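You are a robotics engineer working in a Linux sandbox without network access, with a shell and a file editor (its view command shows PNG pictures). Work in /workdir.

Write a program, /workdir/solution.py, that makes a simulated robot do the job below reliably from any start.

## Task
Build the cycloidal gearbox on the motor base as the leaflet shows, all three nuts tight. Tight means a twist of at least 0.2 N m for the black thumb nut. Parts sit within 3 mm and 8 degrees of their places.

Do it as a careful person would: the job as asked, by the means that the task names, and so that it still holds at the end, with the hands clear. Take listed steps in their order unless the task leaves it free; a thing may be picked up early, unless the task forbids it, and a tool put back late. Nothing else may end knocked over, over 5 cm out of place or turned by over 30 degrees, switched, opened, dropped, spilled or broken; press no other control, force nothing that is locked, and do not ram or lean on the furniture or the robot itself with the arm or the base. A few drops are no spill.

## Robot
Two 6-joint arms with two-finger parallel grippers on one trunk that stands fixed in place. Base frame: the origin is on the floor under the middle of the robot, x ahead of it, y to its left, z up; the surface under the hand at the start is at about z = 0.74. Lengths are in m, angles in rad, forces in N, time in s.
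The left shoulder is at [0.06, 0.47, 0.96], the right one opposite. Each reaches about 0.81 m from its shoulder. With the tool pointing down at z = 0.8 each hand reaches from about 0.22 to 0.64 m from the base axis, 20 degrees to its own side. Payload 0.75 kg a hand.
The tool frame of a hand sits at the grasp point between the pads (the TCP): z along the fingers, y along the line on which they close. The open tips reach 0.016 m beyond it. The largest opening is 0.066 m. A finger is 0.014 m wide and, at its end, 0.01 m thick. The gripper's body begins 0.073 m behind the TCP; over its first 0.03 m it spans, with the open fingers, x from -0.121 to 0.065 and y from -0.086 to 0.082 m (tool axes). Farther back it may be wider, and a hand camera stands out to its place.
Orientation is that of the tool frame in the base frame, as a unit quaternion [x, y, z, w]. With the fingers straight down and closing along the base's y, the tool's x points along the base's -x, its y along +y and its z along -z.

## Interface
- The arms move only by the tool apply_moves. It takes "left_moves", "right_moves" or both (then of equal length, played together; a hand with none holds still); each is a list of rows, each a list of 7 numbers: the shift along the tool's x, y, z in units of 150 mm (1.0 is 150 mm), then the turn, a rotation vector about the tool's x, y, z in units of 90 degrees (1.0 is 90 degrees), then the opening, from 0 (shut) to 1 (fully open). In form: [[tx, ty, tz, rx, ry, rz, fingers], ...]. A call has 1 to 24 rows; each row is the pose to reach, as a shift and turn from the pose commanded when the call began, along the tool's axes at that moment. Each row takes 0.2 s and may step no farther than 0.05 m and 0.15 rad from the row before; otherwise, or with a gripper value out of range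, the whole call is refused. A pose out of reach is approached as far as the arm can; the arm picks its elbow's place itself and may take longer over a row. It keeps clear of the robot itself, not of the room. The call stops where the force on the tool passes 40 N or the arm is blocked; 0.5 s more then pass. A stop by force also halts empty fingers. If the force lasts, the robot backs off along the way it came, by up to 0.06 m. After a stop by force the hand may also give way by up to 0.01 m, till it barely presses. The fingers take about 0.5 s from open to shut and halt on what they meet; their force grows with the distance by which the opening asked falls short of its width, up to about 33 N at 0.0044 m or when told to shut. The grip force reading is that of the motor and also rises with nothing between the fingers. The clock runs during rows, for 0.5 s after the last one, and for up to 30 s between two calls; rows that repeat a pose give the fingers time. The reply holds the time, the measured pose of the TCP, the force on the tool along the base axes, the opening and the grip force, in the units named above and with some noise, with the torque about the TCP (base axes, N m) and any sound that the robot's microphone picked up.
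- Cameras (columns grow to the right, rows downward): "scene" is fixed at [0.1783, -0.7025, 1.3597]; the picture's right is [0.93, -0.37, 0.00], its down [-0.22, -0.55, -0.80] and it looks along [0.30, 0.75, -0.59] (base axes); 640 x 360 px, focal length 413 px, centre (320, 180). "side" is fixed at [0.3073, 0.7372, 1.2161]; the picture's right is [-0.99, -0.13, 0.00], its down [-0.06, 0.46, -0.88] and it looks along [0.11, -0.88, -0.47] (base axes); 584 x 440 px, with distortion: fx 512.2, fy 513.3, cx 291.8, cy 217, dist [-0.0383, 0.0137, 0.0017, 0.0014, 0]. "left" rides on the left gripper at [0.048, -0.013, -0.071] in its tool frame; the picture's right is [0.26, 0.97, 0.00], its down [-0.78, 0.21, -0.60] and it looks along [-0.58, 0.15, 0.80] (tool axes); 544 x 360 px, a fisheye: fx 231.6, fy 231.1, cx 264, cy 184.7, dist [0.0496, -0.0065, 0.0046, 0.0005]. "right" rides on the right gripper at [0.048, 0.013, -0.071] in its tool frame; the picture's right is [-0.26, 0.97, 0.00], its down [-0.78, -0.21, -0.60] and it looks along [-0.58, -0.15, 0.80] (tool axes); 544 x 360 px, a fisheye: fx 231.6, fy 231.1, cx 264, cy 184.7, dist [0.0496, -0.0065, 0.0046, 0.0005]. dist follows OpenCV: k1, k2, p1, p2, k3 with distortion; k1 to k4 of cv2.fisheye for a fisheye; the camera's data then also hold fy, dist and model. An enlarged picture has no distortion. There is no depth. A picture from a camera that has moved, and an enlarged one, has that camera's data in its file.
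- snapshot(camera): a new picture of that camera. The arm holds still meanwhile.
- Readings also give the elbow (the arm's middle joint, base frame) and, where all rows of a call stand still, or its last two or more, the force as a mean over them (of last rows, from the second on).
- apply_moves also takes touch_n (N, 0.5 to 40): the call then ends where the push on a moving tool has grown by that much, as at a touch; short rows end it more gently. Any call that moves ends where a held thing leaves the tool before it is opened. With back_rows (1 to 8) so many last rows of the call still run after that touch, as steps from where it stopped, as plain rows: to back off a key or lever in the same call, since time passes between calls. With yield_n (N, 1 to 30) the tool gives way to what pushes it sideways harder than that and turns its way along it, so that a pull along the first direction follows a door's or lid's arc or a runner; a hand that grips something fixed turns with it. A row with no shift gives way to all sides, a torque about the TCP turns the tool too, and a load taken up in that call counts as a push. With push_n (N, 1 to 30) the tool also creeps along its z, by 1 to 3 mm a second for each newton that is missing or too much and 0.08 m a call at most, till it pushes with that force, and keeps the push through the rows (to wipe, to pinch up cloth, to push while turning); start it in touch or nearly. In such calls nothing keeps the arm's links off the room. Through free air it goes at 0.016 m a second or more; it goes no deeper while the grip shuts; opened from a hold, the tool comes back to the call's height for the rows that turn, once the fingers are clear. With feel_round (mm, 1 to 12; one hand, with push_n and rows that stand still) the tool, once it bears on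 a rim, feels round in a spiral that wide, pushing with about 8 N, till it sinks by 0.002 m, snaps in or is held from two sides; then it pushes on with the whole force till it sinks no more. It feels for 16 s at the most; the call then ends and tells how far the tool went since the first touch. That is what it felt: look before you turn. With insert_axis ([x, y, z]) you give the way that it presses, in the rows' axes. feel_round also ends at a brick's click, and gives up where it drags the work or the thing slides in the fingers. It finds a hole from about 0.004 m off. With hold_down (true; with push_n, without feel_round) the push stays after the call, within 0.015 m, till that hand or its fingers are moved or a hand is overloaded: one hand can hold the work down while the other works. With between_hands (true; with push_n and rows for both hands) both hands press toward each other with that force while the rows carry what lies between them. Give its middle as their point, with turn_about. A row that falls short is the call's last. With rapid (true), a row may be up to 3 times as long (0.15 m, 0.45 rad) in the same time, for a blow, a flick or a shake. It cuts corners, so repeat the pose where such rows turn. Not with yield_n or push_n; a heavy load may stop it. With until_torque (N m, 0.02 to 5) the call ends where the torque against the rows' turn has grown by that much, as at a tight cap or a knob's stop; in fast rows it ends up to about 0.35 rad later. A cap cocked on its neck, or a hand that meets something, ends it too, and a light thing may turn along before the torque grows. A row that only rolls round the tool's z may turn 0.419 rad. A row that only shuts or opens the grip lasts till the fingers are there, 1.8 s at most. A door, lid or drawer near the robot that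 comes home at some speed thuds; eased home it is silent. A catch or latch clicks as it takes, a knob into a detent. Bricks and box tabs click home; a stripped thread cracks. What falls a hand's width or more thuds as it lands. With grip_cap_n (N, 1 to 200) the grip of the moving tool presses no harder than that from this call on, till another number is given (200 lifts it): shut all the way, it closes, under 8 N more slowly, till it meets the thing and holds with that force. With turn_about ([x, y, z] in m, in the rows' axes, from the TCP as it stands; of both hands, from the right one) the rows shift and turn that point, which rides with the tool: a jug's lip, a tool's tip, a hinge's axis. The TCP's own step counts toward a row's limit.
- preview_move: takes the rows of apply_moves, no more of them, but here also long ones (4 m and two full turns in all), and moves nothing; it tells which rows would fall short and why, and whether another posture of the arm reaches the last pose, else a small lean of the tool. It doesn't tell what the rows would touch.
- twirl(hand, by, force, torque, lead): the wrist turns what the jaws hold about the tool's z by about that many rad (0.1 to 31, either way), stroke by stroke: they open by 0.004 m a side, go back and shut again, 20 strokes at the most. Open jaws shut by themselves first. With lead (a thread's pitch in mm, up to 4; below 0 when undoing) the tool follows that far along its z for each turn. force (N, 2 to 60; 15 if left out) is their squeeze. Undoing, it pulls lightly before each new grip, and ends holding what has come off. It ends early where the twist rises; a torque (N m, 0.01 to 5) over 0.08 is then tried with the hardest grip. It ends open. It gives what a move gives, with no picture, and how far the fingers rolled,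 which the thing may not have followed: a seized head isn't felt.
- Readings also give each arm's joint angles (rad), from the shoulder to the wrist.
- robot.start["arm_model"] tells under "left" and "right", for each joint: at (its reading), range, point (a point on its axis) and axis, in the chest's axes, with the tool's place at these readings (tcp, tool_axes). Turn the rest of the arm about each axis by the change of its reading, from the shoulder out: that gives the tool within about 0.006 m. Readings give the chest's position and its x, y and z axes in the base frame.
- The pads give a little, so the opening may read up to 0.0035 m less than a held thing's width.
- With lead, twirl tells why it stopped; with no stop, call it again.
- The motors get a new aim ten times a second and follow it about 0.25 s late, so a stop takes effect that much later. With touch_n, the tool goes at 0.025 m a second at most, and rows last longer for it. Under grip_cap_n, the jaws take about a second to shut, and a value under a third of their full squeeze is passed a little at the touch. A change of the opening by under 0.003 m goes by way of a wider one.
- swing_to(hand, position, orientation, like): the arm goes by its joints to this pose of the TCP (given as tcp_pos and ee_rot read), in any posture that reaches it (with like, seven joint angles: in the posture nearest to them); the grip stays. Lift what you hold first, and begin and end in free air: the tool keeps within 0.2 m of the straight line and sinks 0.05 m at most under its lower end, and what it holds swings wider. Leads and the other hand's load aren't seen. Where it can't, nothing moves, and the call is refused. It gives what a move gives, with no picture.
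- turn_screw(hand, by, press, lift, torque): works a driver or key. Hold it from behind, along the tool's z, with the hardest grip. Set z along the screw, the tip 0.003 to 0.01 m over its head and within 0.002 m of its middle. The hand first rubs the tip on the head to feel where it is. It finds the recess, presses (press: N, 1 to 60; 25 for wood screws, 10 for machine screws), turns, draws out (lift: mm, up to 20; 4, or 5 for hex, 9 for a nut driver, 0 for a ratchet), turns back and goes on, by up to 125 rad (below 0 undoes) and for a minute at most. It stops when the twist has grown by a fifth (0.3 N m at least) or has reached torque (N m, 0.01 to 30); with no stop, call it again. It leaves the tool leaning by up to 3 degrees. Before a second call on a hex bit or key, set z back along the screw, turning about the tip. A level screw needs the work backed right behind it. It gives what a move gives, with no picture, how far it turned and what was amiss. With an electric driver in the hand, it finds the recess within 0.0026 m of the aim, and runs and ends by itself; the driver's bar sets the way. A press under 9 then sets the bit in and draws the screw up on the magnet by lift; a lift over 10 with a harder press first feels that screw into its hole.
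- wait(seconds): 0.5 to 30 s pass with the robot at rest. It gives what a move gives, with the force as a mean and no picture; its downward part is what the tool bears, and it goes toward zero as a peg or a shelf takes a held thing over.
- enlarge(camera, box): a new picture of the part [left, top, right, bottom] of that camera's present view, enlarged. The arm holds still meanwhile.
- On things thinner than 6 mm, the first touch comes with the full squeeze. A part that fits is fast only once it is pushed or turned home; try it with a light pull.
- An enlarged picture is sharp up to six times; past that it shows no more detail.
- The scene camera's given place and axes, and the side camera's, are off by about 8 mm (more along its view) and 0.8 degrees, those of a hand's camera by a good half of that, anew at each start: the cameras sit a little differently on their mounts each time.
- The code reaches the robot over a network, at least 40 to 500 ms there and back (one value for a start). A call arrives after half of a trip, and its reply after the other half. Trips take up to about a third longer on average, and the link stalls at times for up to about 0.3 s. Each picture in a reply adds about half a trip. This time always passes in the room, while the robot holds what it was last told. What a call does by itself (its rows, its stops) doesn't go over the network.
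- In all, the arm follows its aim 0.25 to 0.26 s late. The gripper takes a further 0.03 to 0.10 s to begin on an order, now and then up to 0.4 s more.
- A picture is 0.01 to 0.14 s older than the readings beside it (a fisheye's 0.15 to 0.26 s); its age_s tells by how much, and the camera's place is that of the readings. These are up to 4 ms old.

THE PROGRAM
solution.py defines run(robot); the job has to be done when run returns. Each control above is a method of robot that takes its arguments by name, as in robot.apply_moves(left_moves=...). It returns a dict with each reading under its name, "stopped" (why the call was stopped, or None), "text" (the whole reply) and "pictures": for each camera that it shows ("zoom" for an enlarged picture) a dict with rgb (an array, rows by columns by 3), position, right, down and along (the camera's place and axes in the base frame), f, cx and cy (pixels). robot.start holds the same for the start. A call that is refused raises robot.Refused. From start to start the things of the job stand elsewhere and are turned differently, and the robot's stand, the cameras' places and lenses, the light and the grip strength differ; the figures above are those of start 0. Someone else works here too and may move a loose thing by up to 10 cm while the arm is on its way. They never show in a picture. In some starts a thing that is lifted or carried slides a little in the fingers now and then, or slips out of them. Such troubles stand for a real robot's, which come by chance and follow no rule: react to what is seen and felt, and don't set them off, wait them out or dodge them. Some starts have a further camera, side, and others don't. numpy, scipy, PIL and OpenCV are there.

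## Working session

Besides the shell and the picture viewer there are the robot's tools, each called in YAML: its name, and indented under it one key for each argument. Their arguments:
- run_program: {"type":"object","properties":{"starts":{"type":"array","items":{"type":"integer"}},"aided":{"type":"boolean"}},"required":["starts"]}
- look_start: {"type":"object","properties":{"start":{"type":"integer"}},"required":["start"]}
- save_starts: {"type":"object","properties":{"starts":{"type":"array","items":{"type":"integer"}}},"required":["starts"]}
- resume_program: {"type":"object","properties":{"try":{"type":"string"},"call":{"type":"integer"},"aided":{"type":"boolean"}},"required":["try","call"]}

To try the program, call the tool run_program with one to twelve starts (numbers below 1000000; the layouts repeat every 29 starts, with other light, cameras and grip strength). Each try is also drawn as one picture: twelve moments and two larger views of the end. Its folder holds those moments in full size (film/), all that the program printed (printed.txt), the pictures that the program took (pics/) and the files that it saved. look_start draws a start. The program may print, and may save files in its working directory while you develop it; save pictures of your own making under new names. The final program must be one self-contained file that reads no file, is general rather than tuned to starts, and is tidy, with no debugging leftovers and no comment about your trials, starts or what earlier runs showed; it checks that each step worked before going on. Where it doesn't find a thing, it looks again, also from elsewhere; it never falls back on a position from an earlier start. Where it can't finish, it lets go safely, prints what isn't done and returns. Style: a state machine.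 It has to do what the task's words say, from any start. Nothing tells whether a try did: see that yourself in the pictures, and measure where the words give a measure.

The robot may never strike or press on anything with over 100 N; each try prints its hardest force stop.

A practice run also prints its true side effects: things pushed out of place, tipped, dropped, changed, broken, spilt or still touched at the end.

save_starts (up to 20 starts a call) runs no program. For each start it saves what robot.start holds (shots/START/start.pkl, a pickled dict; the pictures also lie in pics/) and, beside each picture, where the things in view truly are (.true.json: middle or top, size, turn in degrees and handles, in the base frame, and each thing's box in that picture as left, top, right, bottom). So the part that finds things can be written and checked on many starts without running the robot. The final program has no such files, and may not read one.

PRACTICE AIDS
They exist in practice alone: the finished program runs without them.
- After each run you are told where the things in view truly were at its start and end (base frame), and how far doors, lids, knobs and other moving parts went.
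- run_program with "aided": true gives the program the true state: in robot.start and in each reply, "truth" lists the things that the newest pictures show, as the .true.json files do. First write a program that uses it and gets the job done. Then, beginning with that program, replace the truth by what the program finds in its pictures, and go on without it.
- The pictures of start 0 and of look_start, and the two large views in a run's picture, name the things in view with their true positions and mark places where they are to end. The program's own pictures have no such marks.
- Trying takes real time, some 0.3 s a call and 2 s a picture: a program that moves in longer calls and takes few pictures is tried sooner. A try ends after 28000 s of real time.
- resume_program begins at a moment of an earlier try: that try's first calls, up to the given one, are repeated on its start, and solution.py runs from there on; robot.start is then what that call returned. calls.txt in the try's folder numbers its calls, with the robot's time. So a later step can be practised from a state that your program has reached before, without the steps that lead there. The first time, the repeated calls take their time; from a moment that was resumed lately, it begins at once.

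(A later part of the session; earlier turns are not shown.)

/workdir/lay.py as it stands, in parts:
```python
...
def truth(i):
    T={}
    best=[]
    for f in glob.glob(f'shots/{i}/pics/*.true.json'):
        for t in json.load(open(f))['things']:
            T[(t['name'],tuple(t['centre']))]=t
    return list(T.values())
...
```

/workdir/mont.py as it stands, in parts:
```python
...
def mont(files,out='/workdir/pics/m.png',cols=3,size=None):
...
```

```bash
cd /workdir; cat vis0.py; cat fit0.py; cat t3.py; cat lay.py; cat mont.py
```

```text
import numpy as np, cv2, pickle
from kin import *
np.set_printoptions(suppress=True,precision=4,linewidth=200)
class View:
    def __init__(s,pic):
        s.rgb=pic['rgb']; s.h,s.w=s.rgb.shape[:2]
        s.t=np.array(pic['position'],float); M=np.array([pic['right'],pic['down'],pic['along']],float).T
        u,_,v=np.linalg.svd(M); s.R=u@v
        s.f=np.array([pic['f'],pic.get('fy',pic['f'])]); s.c=np.array([pic['cx'],pic['cy']])-0.5
        s.model=pic.get('model'); s.dist=pic.get('dist')
        s.log=cv2.GaussianBlur(np.log(s.rgb.astype(np.float32)+12),(0,0),0.8)
    def pix(s,C):
        if s.model=='fisheye':
            r=np.hypot(C[...,0],C[...,1]); t=np.arctan2(r,C[...,2]); k=s.dist; t2=t*t
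            return s.c+s.f*C[...,:2]*(t*(1+t2*(k[0]+t2*(k[1]+t2*(k[2]+t2*k[3]))))/np.maximum(r,1e-9))[...,None]
        u=C[...,:2]/np.maximum(C[...,2:],1e-4)
        if s.dist is not None:
            k1,k2,p1,p2,k3=s.dist; x,y=u[...,0],u[...,1]; r2=np.minimum(x*x+y*y,2); g=1+r2*(k1+r2*(k2+r2*k3))
            u=np.stack([x*g+2*p1*x*y+p2*(r2+2*x*x),y*g+p1*(r2+2*y*y)+2*p2*x*y],-1)
        return s.c+s.f*u
    def project(s,P): return s.pix((np.asarray(P)-s.t)@s.R)
    def ray(s,uv):
        u=(np.asarray(uv,float)-s.c)/s.f
        d=np.concatenate([u,np.ones(u.shape[:-1]+(1,))],-1)@s.R.T
        return d/np.linalg.norm(d,axis=-1,keepdims=True)
    def onplane(s,uv,z):
        d=s.ray(uv); return s.t+d*((z-s.t[2])/d[...,2:])
    def top(s,c,z,half,res,img=None):
        g=np.arange(-half,half+res/2,res); X,Y=np.meshgrid(g+c[0],g+c[1])
        u=s.project(np.stack([X,Y,np.full_like(X,z)],-1)).astype(np.float32)
        return cv2.remap(s.rgb if img is None else img,u[...,0],u[...,1],cv2.INTER_LINEAR)
from vis0 import *
def circle(c,r,z,n):
    a=(np.arange(n)+.5)*2*np.pi/n
    return np.c_[c[0]+r*np.cos(a),c[1]+r*np.sin(a),np.full(n,z)],np.c_[-np.sin(a),np.cos(a),0*a]
def line(a,b,n,m=0.1):
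    a=np.array(a,float);b=np.array(b,float);u=np.linspace(m,1-m,n)[:,None]
    return a+u*(b-a),np.tile((b-a)/np.linalg.norm(b-a),(n,1))
def sides(c,r,z0,z1,eye,n):
    d=eye[:2]-c; D=np.linalg.norm(d)
    if D<1.3*r: return np.zeros((0,3)),np.zeros((0,3))
    a=np.arctan2(d[1],d[0]); b=np.arccos(r/D)
    o=[line([*(c+r*np.array([np.cos(a+s*b),np.sin(a+s*b)])),z0],[*(c+r*np.array([np.cos(a+s*b),np.sin(a+s*b)])),z1],n) for s in(1,-1)]
    return np.vstack([x[0] for x in o]),np.vstack([x[1] for x in o])
def hidden(P,eye,cyls):
    H=np.zeros(len(P),bool); d=eye-P
    for cx,cy,r,z0,z1 in cyls:
        a=np.clip((z0-P[:,2])/d[:,2],0,1); b=np.clip((z1-P[:,2])/d[:,2],0,1); a,b=np.minimum(a,b),np.maximum(a,b)
        e=np.array([cx,cy])-P[:,:2]; u=np.clip((e*d[:,:2]).sum(1)/((d[:,:2]**2).sum(1)+1e-12),a,b)
        H|=(b>a+1e-6)&(np.linalg.norm(e-u[:,None]*d[:,:2],axis=1)<r)
    return H
def pol(r,a): return np.array([r*np.cos(a),r*np.sin(a)])
G=dict(R=0.068,ring=0.034,ho=0.0064,hi=0.0052,hd=0.0012,hph=-np.pi/2,post=0.058,hex=0.0062,hexz=0.030,stud=0.003,top=0.049,hexph=0.,th=0.010,ch=0.0005,footz=-0.056,footR=0.068)
def base_model(eye,G,keep=None):
    out=[]
    posts=[pol(G['post'],k*2*np.pi/3) for k in range(3)]
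    occ=[(*p,0.0075,0,0.031) for p in posts]+[(*p,0.004,0,0.05) for p in posts]+[(0,0,0.005,0,0.017),(0,0,0.003,0,0.032)]
    def add(PT,g,vis=None,cyl=occ):
        P,T=PT; v=~hidden(P,eye,cyl)
        if vis is not None: v&=vis
        out.append((P,T,np.full(len(P),g),v))
    for k in range(7):
        c=pol(G['ring'],G['hph']+k*2*np.pi/7)
        add(circle(c,G['ho'],0,20),0); add(circle(c,G['hi'],-G['hd'],20),1)
    P,T=circle([0,0],G['R'],-G['ch'],120); face=((eye-P)[:,:2]*P[:,:2]).sum(1)/0.068/np.linalg.norm(eye-P,axis=1)
    add((P,T),2,face<-0.05)
    add(circle([0,0],G['R'],-G['th'],120),3,face>0.15)
    P,T=circle([0,0],G['footR'],G['footz'],120); face=((eye-P)[:,:2]*P[:,:2]).sum(1)/0.068/np.linalg.norm(eye-P,axis=1)
    add((P,T),6,face>0.1,occ+[(0,0,0.07,-0.012,0)])
    for i,p in enumerate(posts):
        oth=[o for j,o in enumerate(occ) if j not in(i,i+3)]
        V=[p+pol(G['hex'],G['hexph']+k*np.pi/3) for k in range(6)]
        fv=[(eye[:2]-(V[k]+V[(k+1)%6])/2)@((V[k]+V[(k+1)%6])/2-p)>0 for k in range(6)]
        for k in range(6):
            add(line([*V[k],0],[*V[k],G['hexz']],8),4,np.full(8,fv[k]!=fv[k-1]),oth)
            add(line([*V[k],0],[*V[(k+1)%6],0],3,.2),7,np.full(3,fv[k]),oth)
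            add(line([*V[k],G['hexz']],[*V[(k+1)%6],G['hexz']],3,.2),8,np.full(3,not fv[k]),oth+[(*p,0.0035,0.03,0.05)])
        add(sides(p,G['stud'],G['hexz']+.002,G['top']-0.002,eye,6),5,None,oth)
    P,T,g,v=[np.concatenate([o[i] for o in out]) for i in range(4)]
    return P,T,g,v
def search(view,u,n,sig,rng=None):
    rng=rng or int(np.ceil(2.5*sig))+1
    s=np.arange(-rng-1,rng+1.01,0.5,dtype=np.float32); t=np.c_[-n[:,1],n[:,0]]
    prof=0
    for k in(-1.5,0,1.5):
        q=(u[:,None]+k*t[:,None]+s[None,:,None]*n[:,None]).astype(np.float32)
        prof=prof+cv2.remap(view.log,q[...,0],q[...,1],cv2.INTER_LINEAR,borderMode=cv2.BORDER_REPLICATE)/3
    g=np.sqrt(((prof[:,2:]-prof[:,:-2])**2).mean(-1)); s=s[1:-1]
    peak=(g[:,1:-1]>=g[:,2:])&(g[:,1:-1]>=g[:,:-2])
    sc=np.sqrt(g[:,1:-1])*peak*np.exp(-.5*(s[1:-1]/sig)**2); i=sc.argmax(1)+1; r=np.arange(len(u))
    a,b,c=g[r,i-1],g[r,i],g[r,i+1]
    return s[i]+0.25*np.clip((a-c)/np.minimum(a-2*b+c,-1e-9),-1,1),b*(sc.max(1)>0)
def dark(view):
    if not hasattr(view,'mask'):
        g=cv2.GaussianBlur(view.rgb.astype(np.float32).mean(2),(0,0),2); m=(g<0.5*np.median(g)).astype(np.uint8)
        m=cv2.morphologyEx(m,cv2.MORPH_OPEN,np.ones((15,15),np.uint8)); n,l=cv2.connectedComponents(m)
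        m=np.isin(l,[k for k in np.unique(np.r_[l[-1],l[200:,0],l[200:,-1]]) if k]).astype(np.uint8)
        view.mask=cv2.dilate(m,np.ones((11,11),np.uint8))>0
    return view.mask
def measure(view,R,t,model,sig):
    eye=R.T@(view.t-t); P,T,g,v=model(eye); W=P@R.T+t
    u=view.project(W); d=view.project(W+1e-4*T@R.T)-u; n=np.c_[-d[:,1],d[:,0]]/np.maximum(np.linalg.norm(d,axis=1,keepdims=True),1e-9)
    v=v&(u[:,0]>3)&(u[:,1]>3)&(u[:,0]<view.w-4)&(u[:,1]<view.h-4)
    ui=np.clip(u.round().astype(int),0,[view.w-1,view.h-1]); v&=~dark(view)[ui[:,1],ui[:,0]]
    idx=np.nonzero(v)[0]; s,a=search(view,u[idx],n[idx],sig)
    return idx,P[idx],u[idx]+s[:,None]*n[idx],n[idx],a,g[idx]
def fit(view,R,t,model,sigs):
    for sig in sigs:
        idx,P,e,n,a,g=measure(view,R,t,model,sig)
        for it in range(4):
            W=P@R.T+t; u=view.project(W); r=((e-u)*n).sum(1)
            D=np.stack([((view.project(W+d*1e-5)-u)*n).sum(1)/1e-5 for d in np.eye(3)],1)
            J=np.c_[D,np.cross(W-t,D)]
            w=np.minimum(a/0.03,1)/(1+(r/max(0.4*sig,0.4))**2)**2
            H=(J*w[:,None]).T@J+np.diag([1e3]*3+[10]*3); x=np.linalg.solve(H,J.T@(w*r))
            t=t+x[:3]; R=Rot.from_rotvec(x[3:]).as_matrix()@R
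    return R,t,r,g,a
def draw(view,R,t,model,k=1):
    im=cv2.resize(view.rgb[:,:,::-1],None,fx=k,fy=k,interpolation=cv2.INTER_CUBIC); P,T,g,v=model(R.T@(view.t-t))
    for u in view.project(P[v]@R.T+t): cv2.circle(im,tuple(np.round((u+.5)*k-.5).astype(int).tolist()),1 if k>1 else 0,(0,0,255),-1)
    return im
def ring_init(view,c,z):
    res=0.001; g=view.top(c,z,0.08,res,view.log).mean(2)
    d=np.clip(cv2.GaussianBlur(g,(0,0),6)-cv2.GaussianBlur(g,(0,0),2.5),-0.1,0.15); d=d-cv2.GaussianBlur(d,(0,0),8)
    best=(-1,)
    for sc in(0.94,1,1.06,1.12):
      for ph in np.radians([-4,0,4]):
        S=sum(np.roll(d,-np.round(pol(34*sc,ph-np.pi/2+k*2*np.pi/7))[::-1].astype(int),(0,1)) for k in range(7))[45:-45,45:-45]
        j=np.unravel_index(S.argmax(),S.shape)
        if S.max()>best[0]: best=(S.max(),sc,ph,np.array(j[::-1])+45-80)
    _,sc,ph,o=best; p=np.r_[c+o*res,z]
    return Rz(ph),view.t+(p-view.t)/sc
def search(view,u,n,rng,K=5):
    s=np.arange(-rng-1,rng+1.01,0.5,dtype=np.float32); t=np.c_[-n[:,1],n[:,0]]
    prof=0
    for k in(-1.5,0,1.5):
        q=(u[:,None]+k*t[:,None]+s[None,:,None]*n[:,None]).astype(np.float32)
        prof=prof+cv2.remap(view.log,q[...,0],q[...,1],cv2.INTER_LINEAR,borderMode=cv2.BORDER_REPLICATE)/3
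    g=np.sqrt(((prof[:,2:]-prof[:,:-2])**2).mean(-1)); s=s[2:-2]
    a,b,c=g[:,:-2],g[:,1:-1],g[:,2:]
    pos=s+0.25*np.clip((a-c)/np.minimum(a-2*b+c,-1e-9),-1,1)
    b=b*((b>=a)&(b>c)); i=np.argsort(-b,1)[:,:K]
    b=np.take_along_axis(b,i,1)
    return np.take_along_axis(pos,i,1),b**3/(b**3+0.02**3)*np.sqrt(np.minimum(b/0.08,1))
def measure(view,R,t,model,sig):
    eye=R.T@(view.t-t); P,T,g,v=model(eye); W=P@R.T+t
    u=view.project(W); d=view.project(W+1e-4*T@R.T)-u; n=np.c_[-d[:,1],d[:,0]]/np.maximum(np.linalg.norm(d,axis=1,keepdims=True),1e-9)
    v=v&(u[:,0]>3)&(u[:,1]>3)&(u[:,0]<view.w-4)&(u[:,1]<view.h-4)
    ui=np.clip(u.round().astype(int),0,[view.w-1,view.h-1]); v&=~dark(view)[ui[:,1],ui[:,0]]
    idx=np.nonzero(v)[0]; s,a=search(view,u[idx],n[idx],int(3*sig)+2)
    return idx,W[idx],u[idx],n[idx],s,a,g[idx]
def fit(view,R,t,model,sigs):
    for sig in sigs:
        idx,W,u,n,s,a,g=measure(view,R,t,model,sig)
        D=np.stack([((view.project(W+d*1e-5)-u)*n).sum(1)/1e-5 for d in np.eye(3)],1)
        J=np.c_[D,np.cross(W-t,D)]; x=np.zeros(6)
        for it in range(12):
            w=a*np.exp(-.5*((s-(J@x)[:,None])/sig)**2); w/=w.sum(1,keepdims=True)+0.1
            H=(J*w.sum(1)[:,None]).T@J+sig**2*np.diag([1e4]*3+[1000]*3); x=np.linalg.solve(H,J.T@(w*s).sum(1))
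        t=t+x[:3]; R=Rot.from_rotvec(x[3:]).as_matrix()@R
    e=(w*s).sum(1)/(w.sum(1)+1e-9)
    return R,t,e-J@x,g,w.sum(1),(idx,u+e[:,None]*n,n)
from fit0 import *
from scipy.optimize import least_squares
exec(open('xlib2.py').read().split('class X')[0])
L,M=pickle.load(open('runs/005_start0/log.pkl','rb'))
PS,G=pickle.load(open('ps5.pkl','rb'))
B=np.array([0.405,-0.02,0.802])
D=[]
for l,(R,t,_) in zip(L,PS):
    v=View(l['pic']); h=l['cam']; tm,Rm=mount(h)
    Rt=v.R@Rm.T; pt=v.t-Rt@tm; q=ik(h,pt,Rt); qr=canon(h,l['state'][h+'_joint angles'])
    q+=2*np.pi*np.round((qr-q)/2/np.pi)
    qc=ik(h,*l['cmd'][h]); qc+=2*np.pi*np.round((qr-qc)/2/np.pi)
    D.append(dict(h=h,tag=l['tag'],q=q,qr=qr,qc=qc,Rc=R.T@v.R,tc=R.T@(v.t-t)+B,F=np.r_[l['state'][h+'_contact_force'],l['state'][h+'_ft_torque']]))
pickle.dump(D,open('D5.pkl','wb'))
def grav(h,q):
    p,R,o,a=frames(h,q); e=o[2]; w=o[3]
    ms=[(0.8,(o[1]+e)/2,2),(0.9,(e+w)/2,3),(0.9,w+0.09*R[:,2],6)]
    return np.array([sum(m*9.81*np.cross(c-o[j],[0,0,-1])@a[j] for m,c,k in ms if j<k) for j in range(6)])
def pred(h,d,x):
    p,R=fk(h,d['q']+x[:6]+x[6:12]*grav(h,d['q'])); tm,Rm=mount(h)
    return p+R@(tm+x[12:15]),R@Rot.from_rotvec(x[15:18]).as_matrix()@Rm
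if __name__=='__main__':
  for h in SIDE:
    S=[d for d in D if d['h']==h]
    def res(x,S=S):
        o=[]
        for d in S:
            t,R=pred(h,d,x); o.append(np.r_[(d['tc']-t-x[18:21]+d['Rc']@[0,0,0.1]-R@[0,0,0.1])*1e3,Rot.from_matrix(d['Rc']@R.T).as_rotvec()*100])
        return np.array(o)
    f=least_squares(lambda x:np.r_[res(x,[d for d in S if d['tag']=='cal']).ravel(),x[:12]*10,x[12:15]*100,x[15:18]*30,x[18:]*1000],np.zeros(21))
    print(h,'off',f.x[:6]*1e3,'comp',f.x[6:12]*1e3,'mount',f.x[12:18]*1e3,f.x[18:]*1e3)
    r=res(f.x); print(r.std(0))
    for d,rr in zip(S,r):
        t,R=pred(h,d,f.x); tm,Rm=mount(h)
        Rt=d['Rc']@Rm.T@Rot.from_rotvec(f.x[15:18]).as_matrix().T; pt=d['tc']-f.x[18:]-Rt@(tm+f.x[12:15]); qt=ik(h,pt,Rt)
        e=(qt-d['q']-f.x[:6]-f.x[6:12]*grav(h,d['q'])+np.pi)%(2*np.pi)-np.pi
        print(d['tag'].ljust(6),np.round(rr,2),np.round(e*1e3,1),np.round((d['q']-d['qc'])*1e3),np.round(d['q'],1))
import pickle,json,glob,sys
import numpy as np, cv2
from PIL import Image
def truth(i):
    T={}
    best=[]
    for f in glob.glob(f'shots/{i}/pics/*.true.json'):
        for t in json.load(open(f))['things']:
            T[(t['name'],tuple(t['centre']))]=t
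    return list(T.values())
if __name__=='__main__':
  for i in range(20):
    T=truth(i)
    print(i,len(T))
    for t in sorted(T,key=lambda t:t['name']):
        print('   ',t['name'],t['centre'],t['size'],t['yaw'],t['tilt'],t['foot_top_z'])
import cv2, numpy as np, sys
def mont(files,out='/workdir/pics/m.png',cols=3,size=None):
    ims=[cv2.imread(f) if isinstance(f,str) else f for f in files]
    if size: ims=[cv2.resize(i,(size,int(i.shape[0]*size/i.shape[1])),interpolation=cv2.INTER_AREA) for i in ims]
    h=max(i.shape[0] for i in ims); w=max(i.shape[1] for i in ims)
    rows=(len(ims)+cols-1)//cols
    M=np.zeros((rows*h,cols*w,3),np.uint8)
    for k,i in enumerate(ims):
        M[k//cols*h:k//cols*h+i.shape[0],k%cols*w:k%cols*w+i.shape[1]]=i
        if isinstance(files[k],str): cv2.putText(M,files[k].split('/')[-1][:-4],(k%cols*w+3,k//cols*h+14),0,0.45,(0,255,255),1)
    cv2.imwrite(out,M)
if __name__=='__main__':
    mont(sys.argv[3:],cols=int(sys.argv[1]),size=int(sys.argv[2]) or None)
```

View /workdir/start0/pics/000_scene.png

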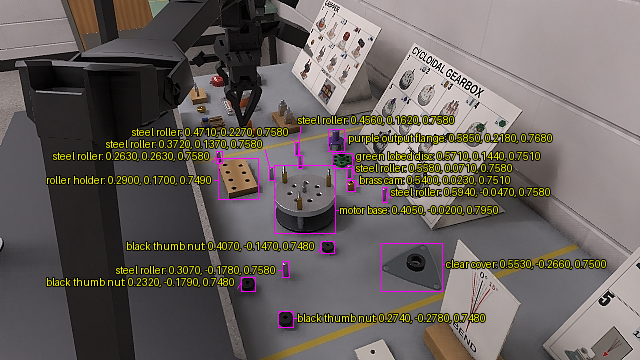

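View /workdir/start0/pics/000_side.png

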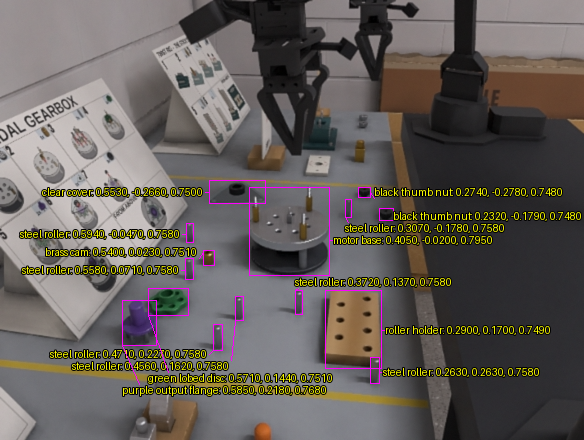

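```bash
cd /workdir; python3 -c "
from lay import *
for t in sorted(truth(0),key=lambda t:t['name']): print(t)
" | cut -c1-260; ls runs; ls runs/007_start0; tail -30 solution.py
```

```text
{'name': 'black thumb nut', 'centre': [0.274, -0.278, 0.748], 'size': [0.026, 0.026, 0.017], 'yaw': -58.0, 'tilt': 0, 'foot_top_z': [0.74, 0.757], 'box': [9, 14, 32, 41]}
{'name': 'black thumb nut', 'centre': [0.232, -0.179, 0.748], 'size': [0.026, 0.026, 0.017], 'yaw': 15.0, 'tilt': 0, 'foot_top_z': [0.74, 0.757], 'box': [41, -16, 67, 12]}
{'name': 'black thumb nut', 'centre': [0.407, -0.147, 0.748], 'size': [0.026, 0.026, 0.017], 'yaw': 166.0, 'tilt': 0, 'foot_top_z': [0.74, 0.757], 'box': [61, 83, 77, 99]}
{'name': 'brass cam', 'centre': [0.54, 0.023, 0.751], 'size': [0.018, 0.018, 0.022], 'yaw': -177.0, 'tilt': 0, 'foot_top_z': [0.74, 0.762]}
{'name': 'clear cover', 'centre': [0.553, -0.266, 0.75], 'size': [0.12, 0.11, 0.02], 'yaw': -169.0, 'tilt': 0, 'foot_top_z': [0.74, 0.76], 'box': [38, 123, 57, 141]}
{'name': 'green lobed disc', 'centre': [0.571, 0.144, 0.751], 'size': [0.054, 0.059, 0.022], 'yaw': 97.0, 'tilt': 0, 'foot_top_z': [0.74, 0.762], 'box': [195, 166, 223, 194]}
{'name': 'motor base', 'centre': [0.405, -0.02, 0.795], 'size': [0.136, 0.136, 0.111], 'yaw': -90.0, 'tilt': 0, 'foot_top_z': [0.74, 0.851], 'box': [52, 41, 167, 148]}
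{'name': 'purple output flange', 'centre': [0.585, 0.218, 0.768], 'size': [0.046, 0.046, 0.056], 'yaw': 169.0, 'tilt': 0, 'foot_top_z': [0.74, 0.796], 'box': [232, 182, 255, 210]}
{'name': 'roller holder', 'centre': [0.29, 0.17, 0.749], 'size': [0.14, 0.072, 0.018], 'yaw': -90.0, 'tilt': 0, 'foot_top_z': [0.74, 0.758], 'box': [189, -3, 293, 63]}
{'name': 'steel roller', 'centre': [0.558, 0.071, 0.758], 'size': [0.01, 0.01, 0.037], 'yaw': 154.0, 'tilt': 0, 'foot_top_z': [0.74, 0.777]}
{'name': 'steel roller', 'centre': [0.594, -0.047, 0.758], 'size': [0.01, 0.01, 0.037], 'yaw': -143.0, 'tilt': 0, 'foot_top_z': [0.74, 0.777]}
{'name': 'steel roller', 'centre': [0.372, 0.137, 0.758], 'size': [0.01, 0.01, 0.037], 'yaw': 85.0, 'tilt': 0, 'foot_top_z': [0.74, 0.777], 'box': [206, 74, 216, 84]}
{'name': 'steel roller', 'centre': [0.263, 0.263, 0.758], 'size': [0.01, 0.01, 0.037], 'yaw': 33.0, 'tilt': 0, 'foot_top_z': [0.74, 0.777], 'box': [300, 18, 312, 27]}
{'name': 'steel roller', 'centre': [0.471, 0.227, 0.758], 'size': [0.01, 0.01, 0.037], 'yaw': -117.0, 'tilt': 0, 'foot_top_z': [0.74, 0.777], 'box': [254, 136, 260, 149]}
{'name': 'steel roller', 'centre': [0.456, 0.162, 0.758], 'size': [0.01, 0.01, 0.037], 'yaw': 78.0, 'tilt': 0, 'foot_top_z': [0.74, 0.777], 'box': [216, 124, 226, 136]}
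{'name': 'steel roller', 'centre': [0.307, -0.178, 0.758], 'size': [0.01, 0.01, 0.037], 'yaw': 161.0, 'tilt': 0, 'foot_top_z': [0.74, 0.777], 'box': [40, 29, 63, 48]}
001_start0
003_start3
004_start0
005_start0
006_start0
007_start0
calls.txt
film
film.png
log.pkl
pics
printed.txt
solution.py
    def views(h,name,c,rad,specs):
        c=np.array(c); tm,Rm=mount(h)
        for yaw,tilt,dist in specs:
            R=ori(radial(h,c)+yaw,tilt); p=c-R@tm-R@Rm[:,2]*dist
            q=ik(h,p,R)
            if q is None or q[2]<0.35: print('skip',name,yaw,tilt); continue
            x.goq(h,ik(h,p+[0,0,0.06],R) if ik(h,p+[0,0,0.06],R) is not None else q); x.goq(h,q,hold=2)
            x.shot(h,x.box(h,c,rad+0.012),name)
        p,R=x.cmd[h]; x.goq(h,ik(h,np.array([p[0]-0.03,p[1],0.95]),R))
    S=[(0,0,0.2),(0,0.6,0.22),(0.9,0.5,0.22),(-0.9,0.5,0.22)]
    h='left'
    views(h,'disc',[0.571,0.144,0.75],0.032,S+[(0,-0.3,0.17)])
    views(h,'flange',[0.585,0.218,0.765],0.035,S+[(0,0.85,0.24)])
    views(h,'cam',[0.54,0.023,0.75],0.014,[(0,0.2,0.2),(0,0.4,0.2),(0.5,0.4,0.2),(-0.5,0.4,0.2)])
    views(h,'roller',[0.471,0.227,0.758],0.02,[(0,0,0.16),(0,0.7,0.2)])
    x.goq(h,park[h])
    h='right'
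    views(h,'cover',[0.553,-0.266,0.75],0.068,S+[(0,-0.3,0.2)])
    views(h,'nut',[0.407,-0.147,0.748],0.016,[(0,0,0.15),(0,0.6,0.2),(0,-0.4,0.15)])
    views(h,'shaft',[0.405,-0.02,0.815],0.016,[(0,0,0.16),(0,0.7,0.2),(-0.9,0.7,0.2),(0.9,0.7,0.2)])
    # fingers
    p=np.array([0.40,-0.10,0.95]); R=ori(0,0)
    x.goq('right',ik('right',p,R))
    for op in (1,0.7,0.4,0.15,0):
        x.go('right',p,R,op=op,hold=4); x.shot('right',None,'fing'); x.shot('right',[150,70,380,300],'fingz')
    x.go('right',p,R,op=1,hold=4)
    for spin in (0,np.pi/2):
        x.goq('right',ik('right',p,ori(0,0,spin)),hold=2)
        x.shot('side',[180,0,440,220],'grip')
    x.save()
```

```bash
cd /workdir; python3 -c "
import pickle,cv2,numpy as np
from mont import mont
L,M=pickle.load(open('runs/007_start0/log.pkl','rb'))
for i,l in enumerate(L): print(i,l['tag'],l['cam'],l['box'],l['pic']['rgb'].shape,round(l['pic']['f']))
def im(i):
    a=L[i]['pic']['rgb'][:,:,::-1].copy(); cv2.putText(a,str(i)+L[i]['tag'],(5,20),0,0.7,(0,255,255),2); return a
mont([im(i) for i in range(len(L)) if L[i]['tag'] in('disc','flange','cam')],'pics/a.png',4,400)
mont([im(i) for i in range(len(L)) if L[i]['tag'] in('roller','cover','nut','shaft')],'pics/b.png',4,400)
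mont([im(i) for i in range(len(L)) if L[i]['tag'] in('fing','fingz','grip')],'pics/c.png',4,400)
"
```

```text
0 disc left [214, 126, 316, 228] (544, 544, 3) 1196
1 disc left [216, 129, 312, 225] (544, 544, 3) 1275
2 disc left [222, 130, 316, 223] (544, 544, 3) 1302
3 disc left [217, 131, 311, 225] (544, 544, 3) 1304
4 flange left [210, 123, 319, 232] (544, 544, 3) 1114
5 flange left [215, 125, 316, 226] (544, 544, 3) 1206
6 flange left [217, 133, 317, 233] (544, 544, 3) 1222
7 flange left [216, 125, 317, 226] (544, 544, 3) 1207
8 flange left [220, 137, 312, 229] (544, 544, 3) 1333
9 cam left [231, 145, 292, 206] (544, 544, 3) 2029
10 cam left [233, 146, 294, 207] (544, 544, 3) 2029
11 cam left [241, 134, 300, 193] (544, 544, 3) 2029
12 cam left [236, 119, 294, 177] (544, 544, 3) 2029
13 roller left [227, 114, 310, 198] (544, 544, 3) 1445
14 roller left [237, 115, 313, 190] (544, 544, 3) 1599
15 cover right [167, 87, 352, 271] (544, 544, 3) 614
16 cover right [172, 96, 343, 267] (544, 544, 3) 672
17 cover right [174, 91, 347, 264] (544, 544, 3) 665
18 cover right [176, 99, 343, 267] (544, 544, 3) 689
19 cover right [167, 89, 353, 275] (544, 544, 3) 610
20 nut right [215, 131, 303, 220] (544, 544, 3) 1379
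21 nut right [225, 141, 292, 208] (544, 544, 3) 1847
22 nut right [215, 134, 301, 221] (544, 544, 3) 1410
23 shaft right [222, 133, 304, 215] (544, 544, 3) 1500
24 shaft right [226, 142, 293, 209] (544, 544, 3) 1850
25 shaft right [226, 143, 292, 210] (544, 544, 3) 1847
26 shaft right [234, 144, 300, 210] (544, 544, 3) 1880
27 fing right None (360, 544, 3) 232
28 fingz right [150, 70, 380, 300] (544, 544, 3) 467
29 fing right None (360, 544, 3) 232
30 fingz right [150, 70, 380, 300] (544, 544, 3) 467
31 fing right None (360, 544, 3) 232
32 fingz right [150, 70, 380, 300] (544, 544, 3) 467
33 fing right None (360, 544, 3) 232
34 fingz right [150, 70, 380, 300] (544, 544, 3) 467
35 fing right None (360, 544, 3) 232
36 fingz right [150, 70, 380, 300] (544, 544, 3) 467
37 grip side [180, 0, 440, 220] (443, 584, 3) 1021
38 grip side [180, 0, 440, 220] (443, 584, 3) 1021
```

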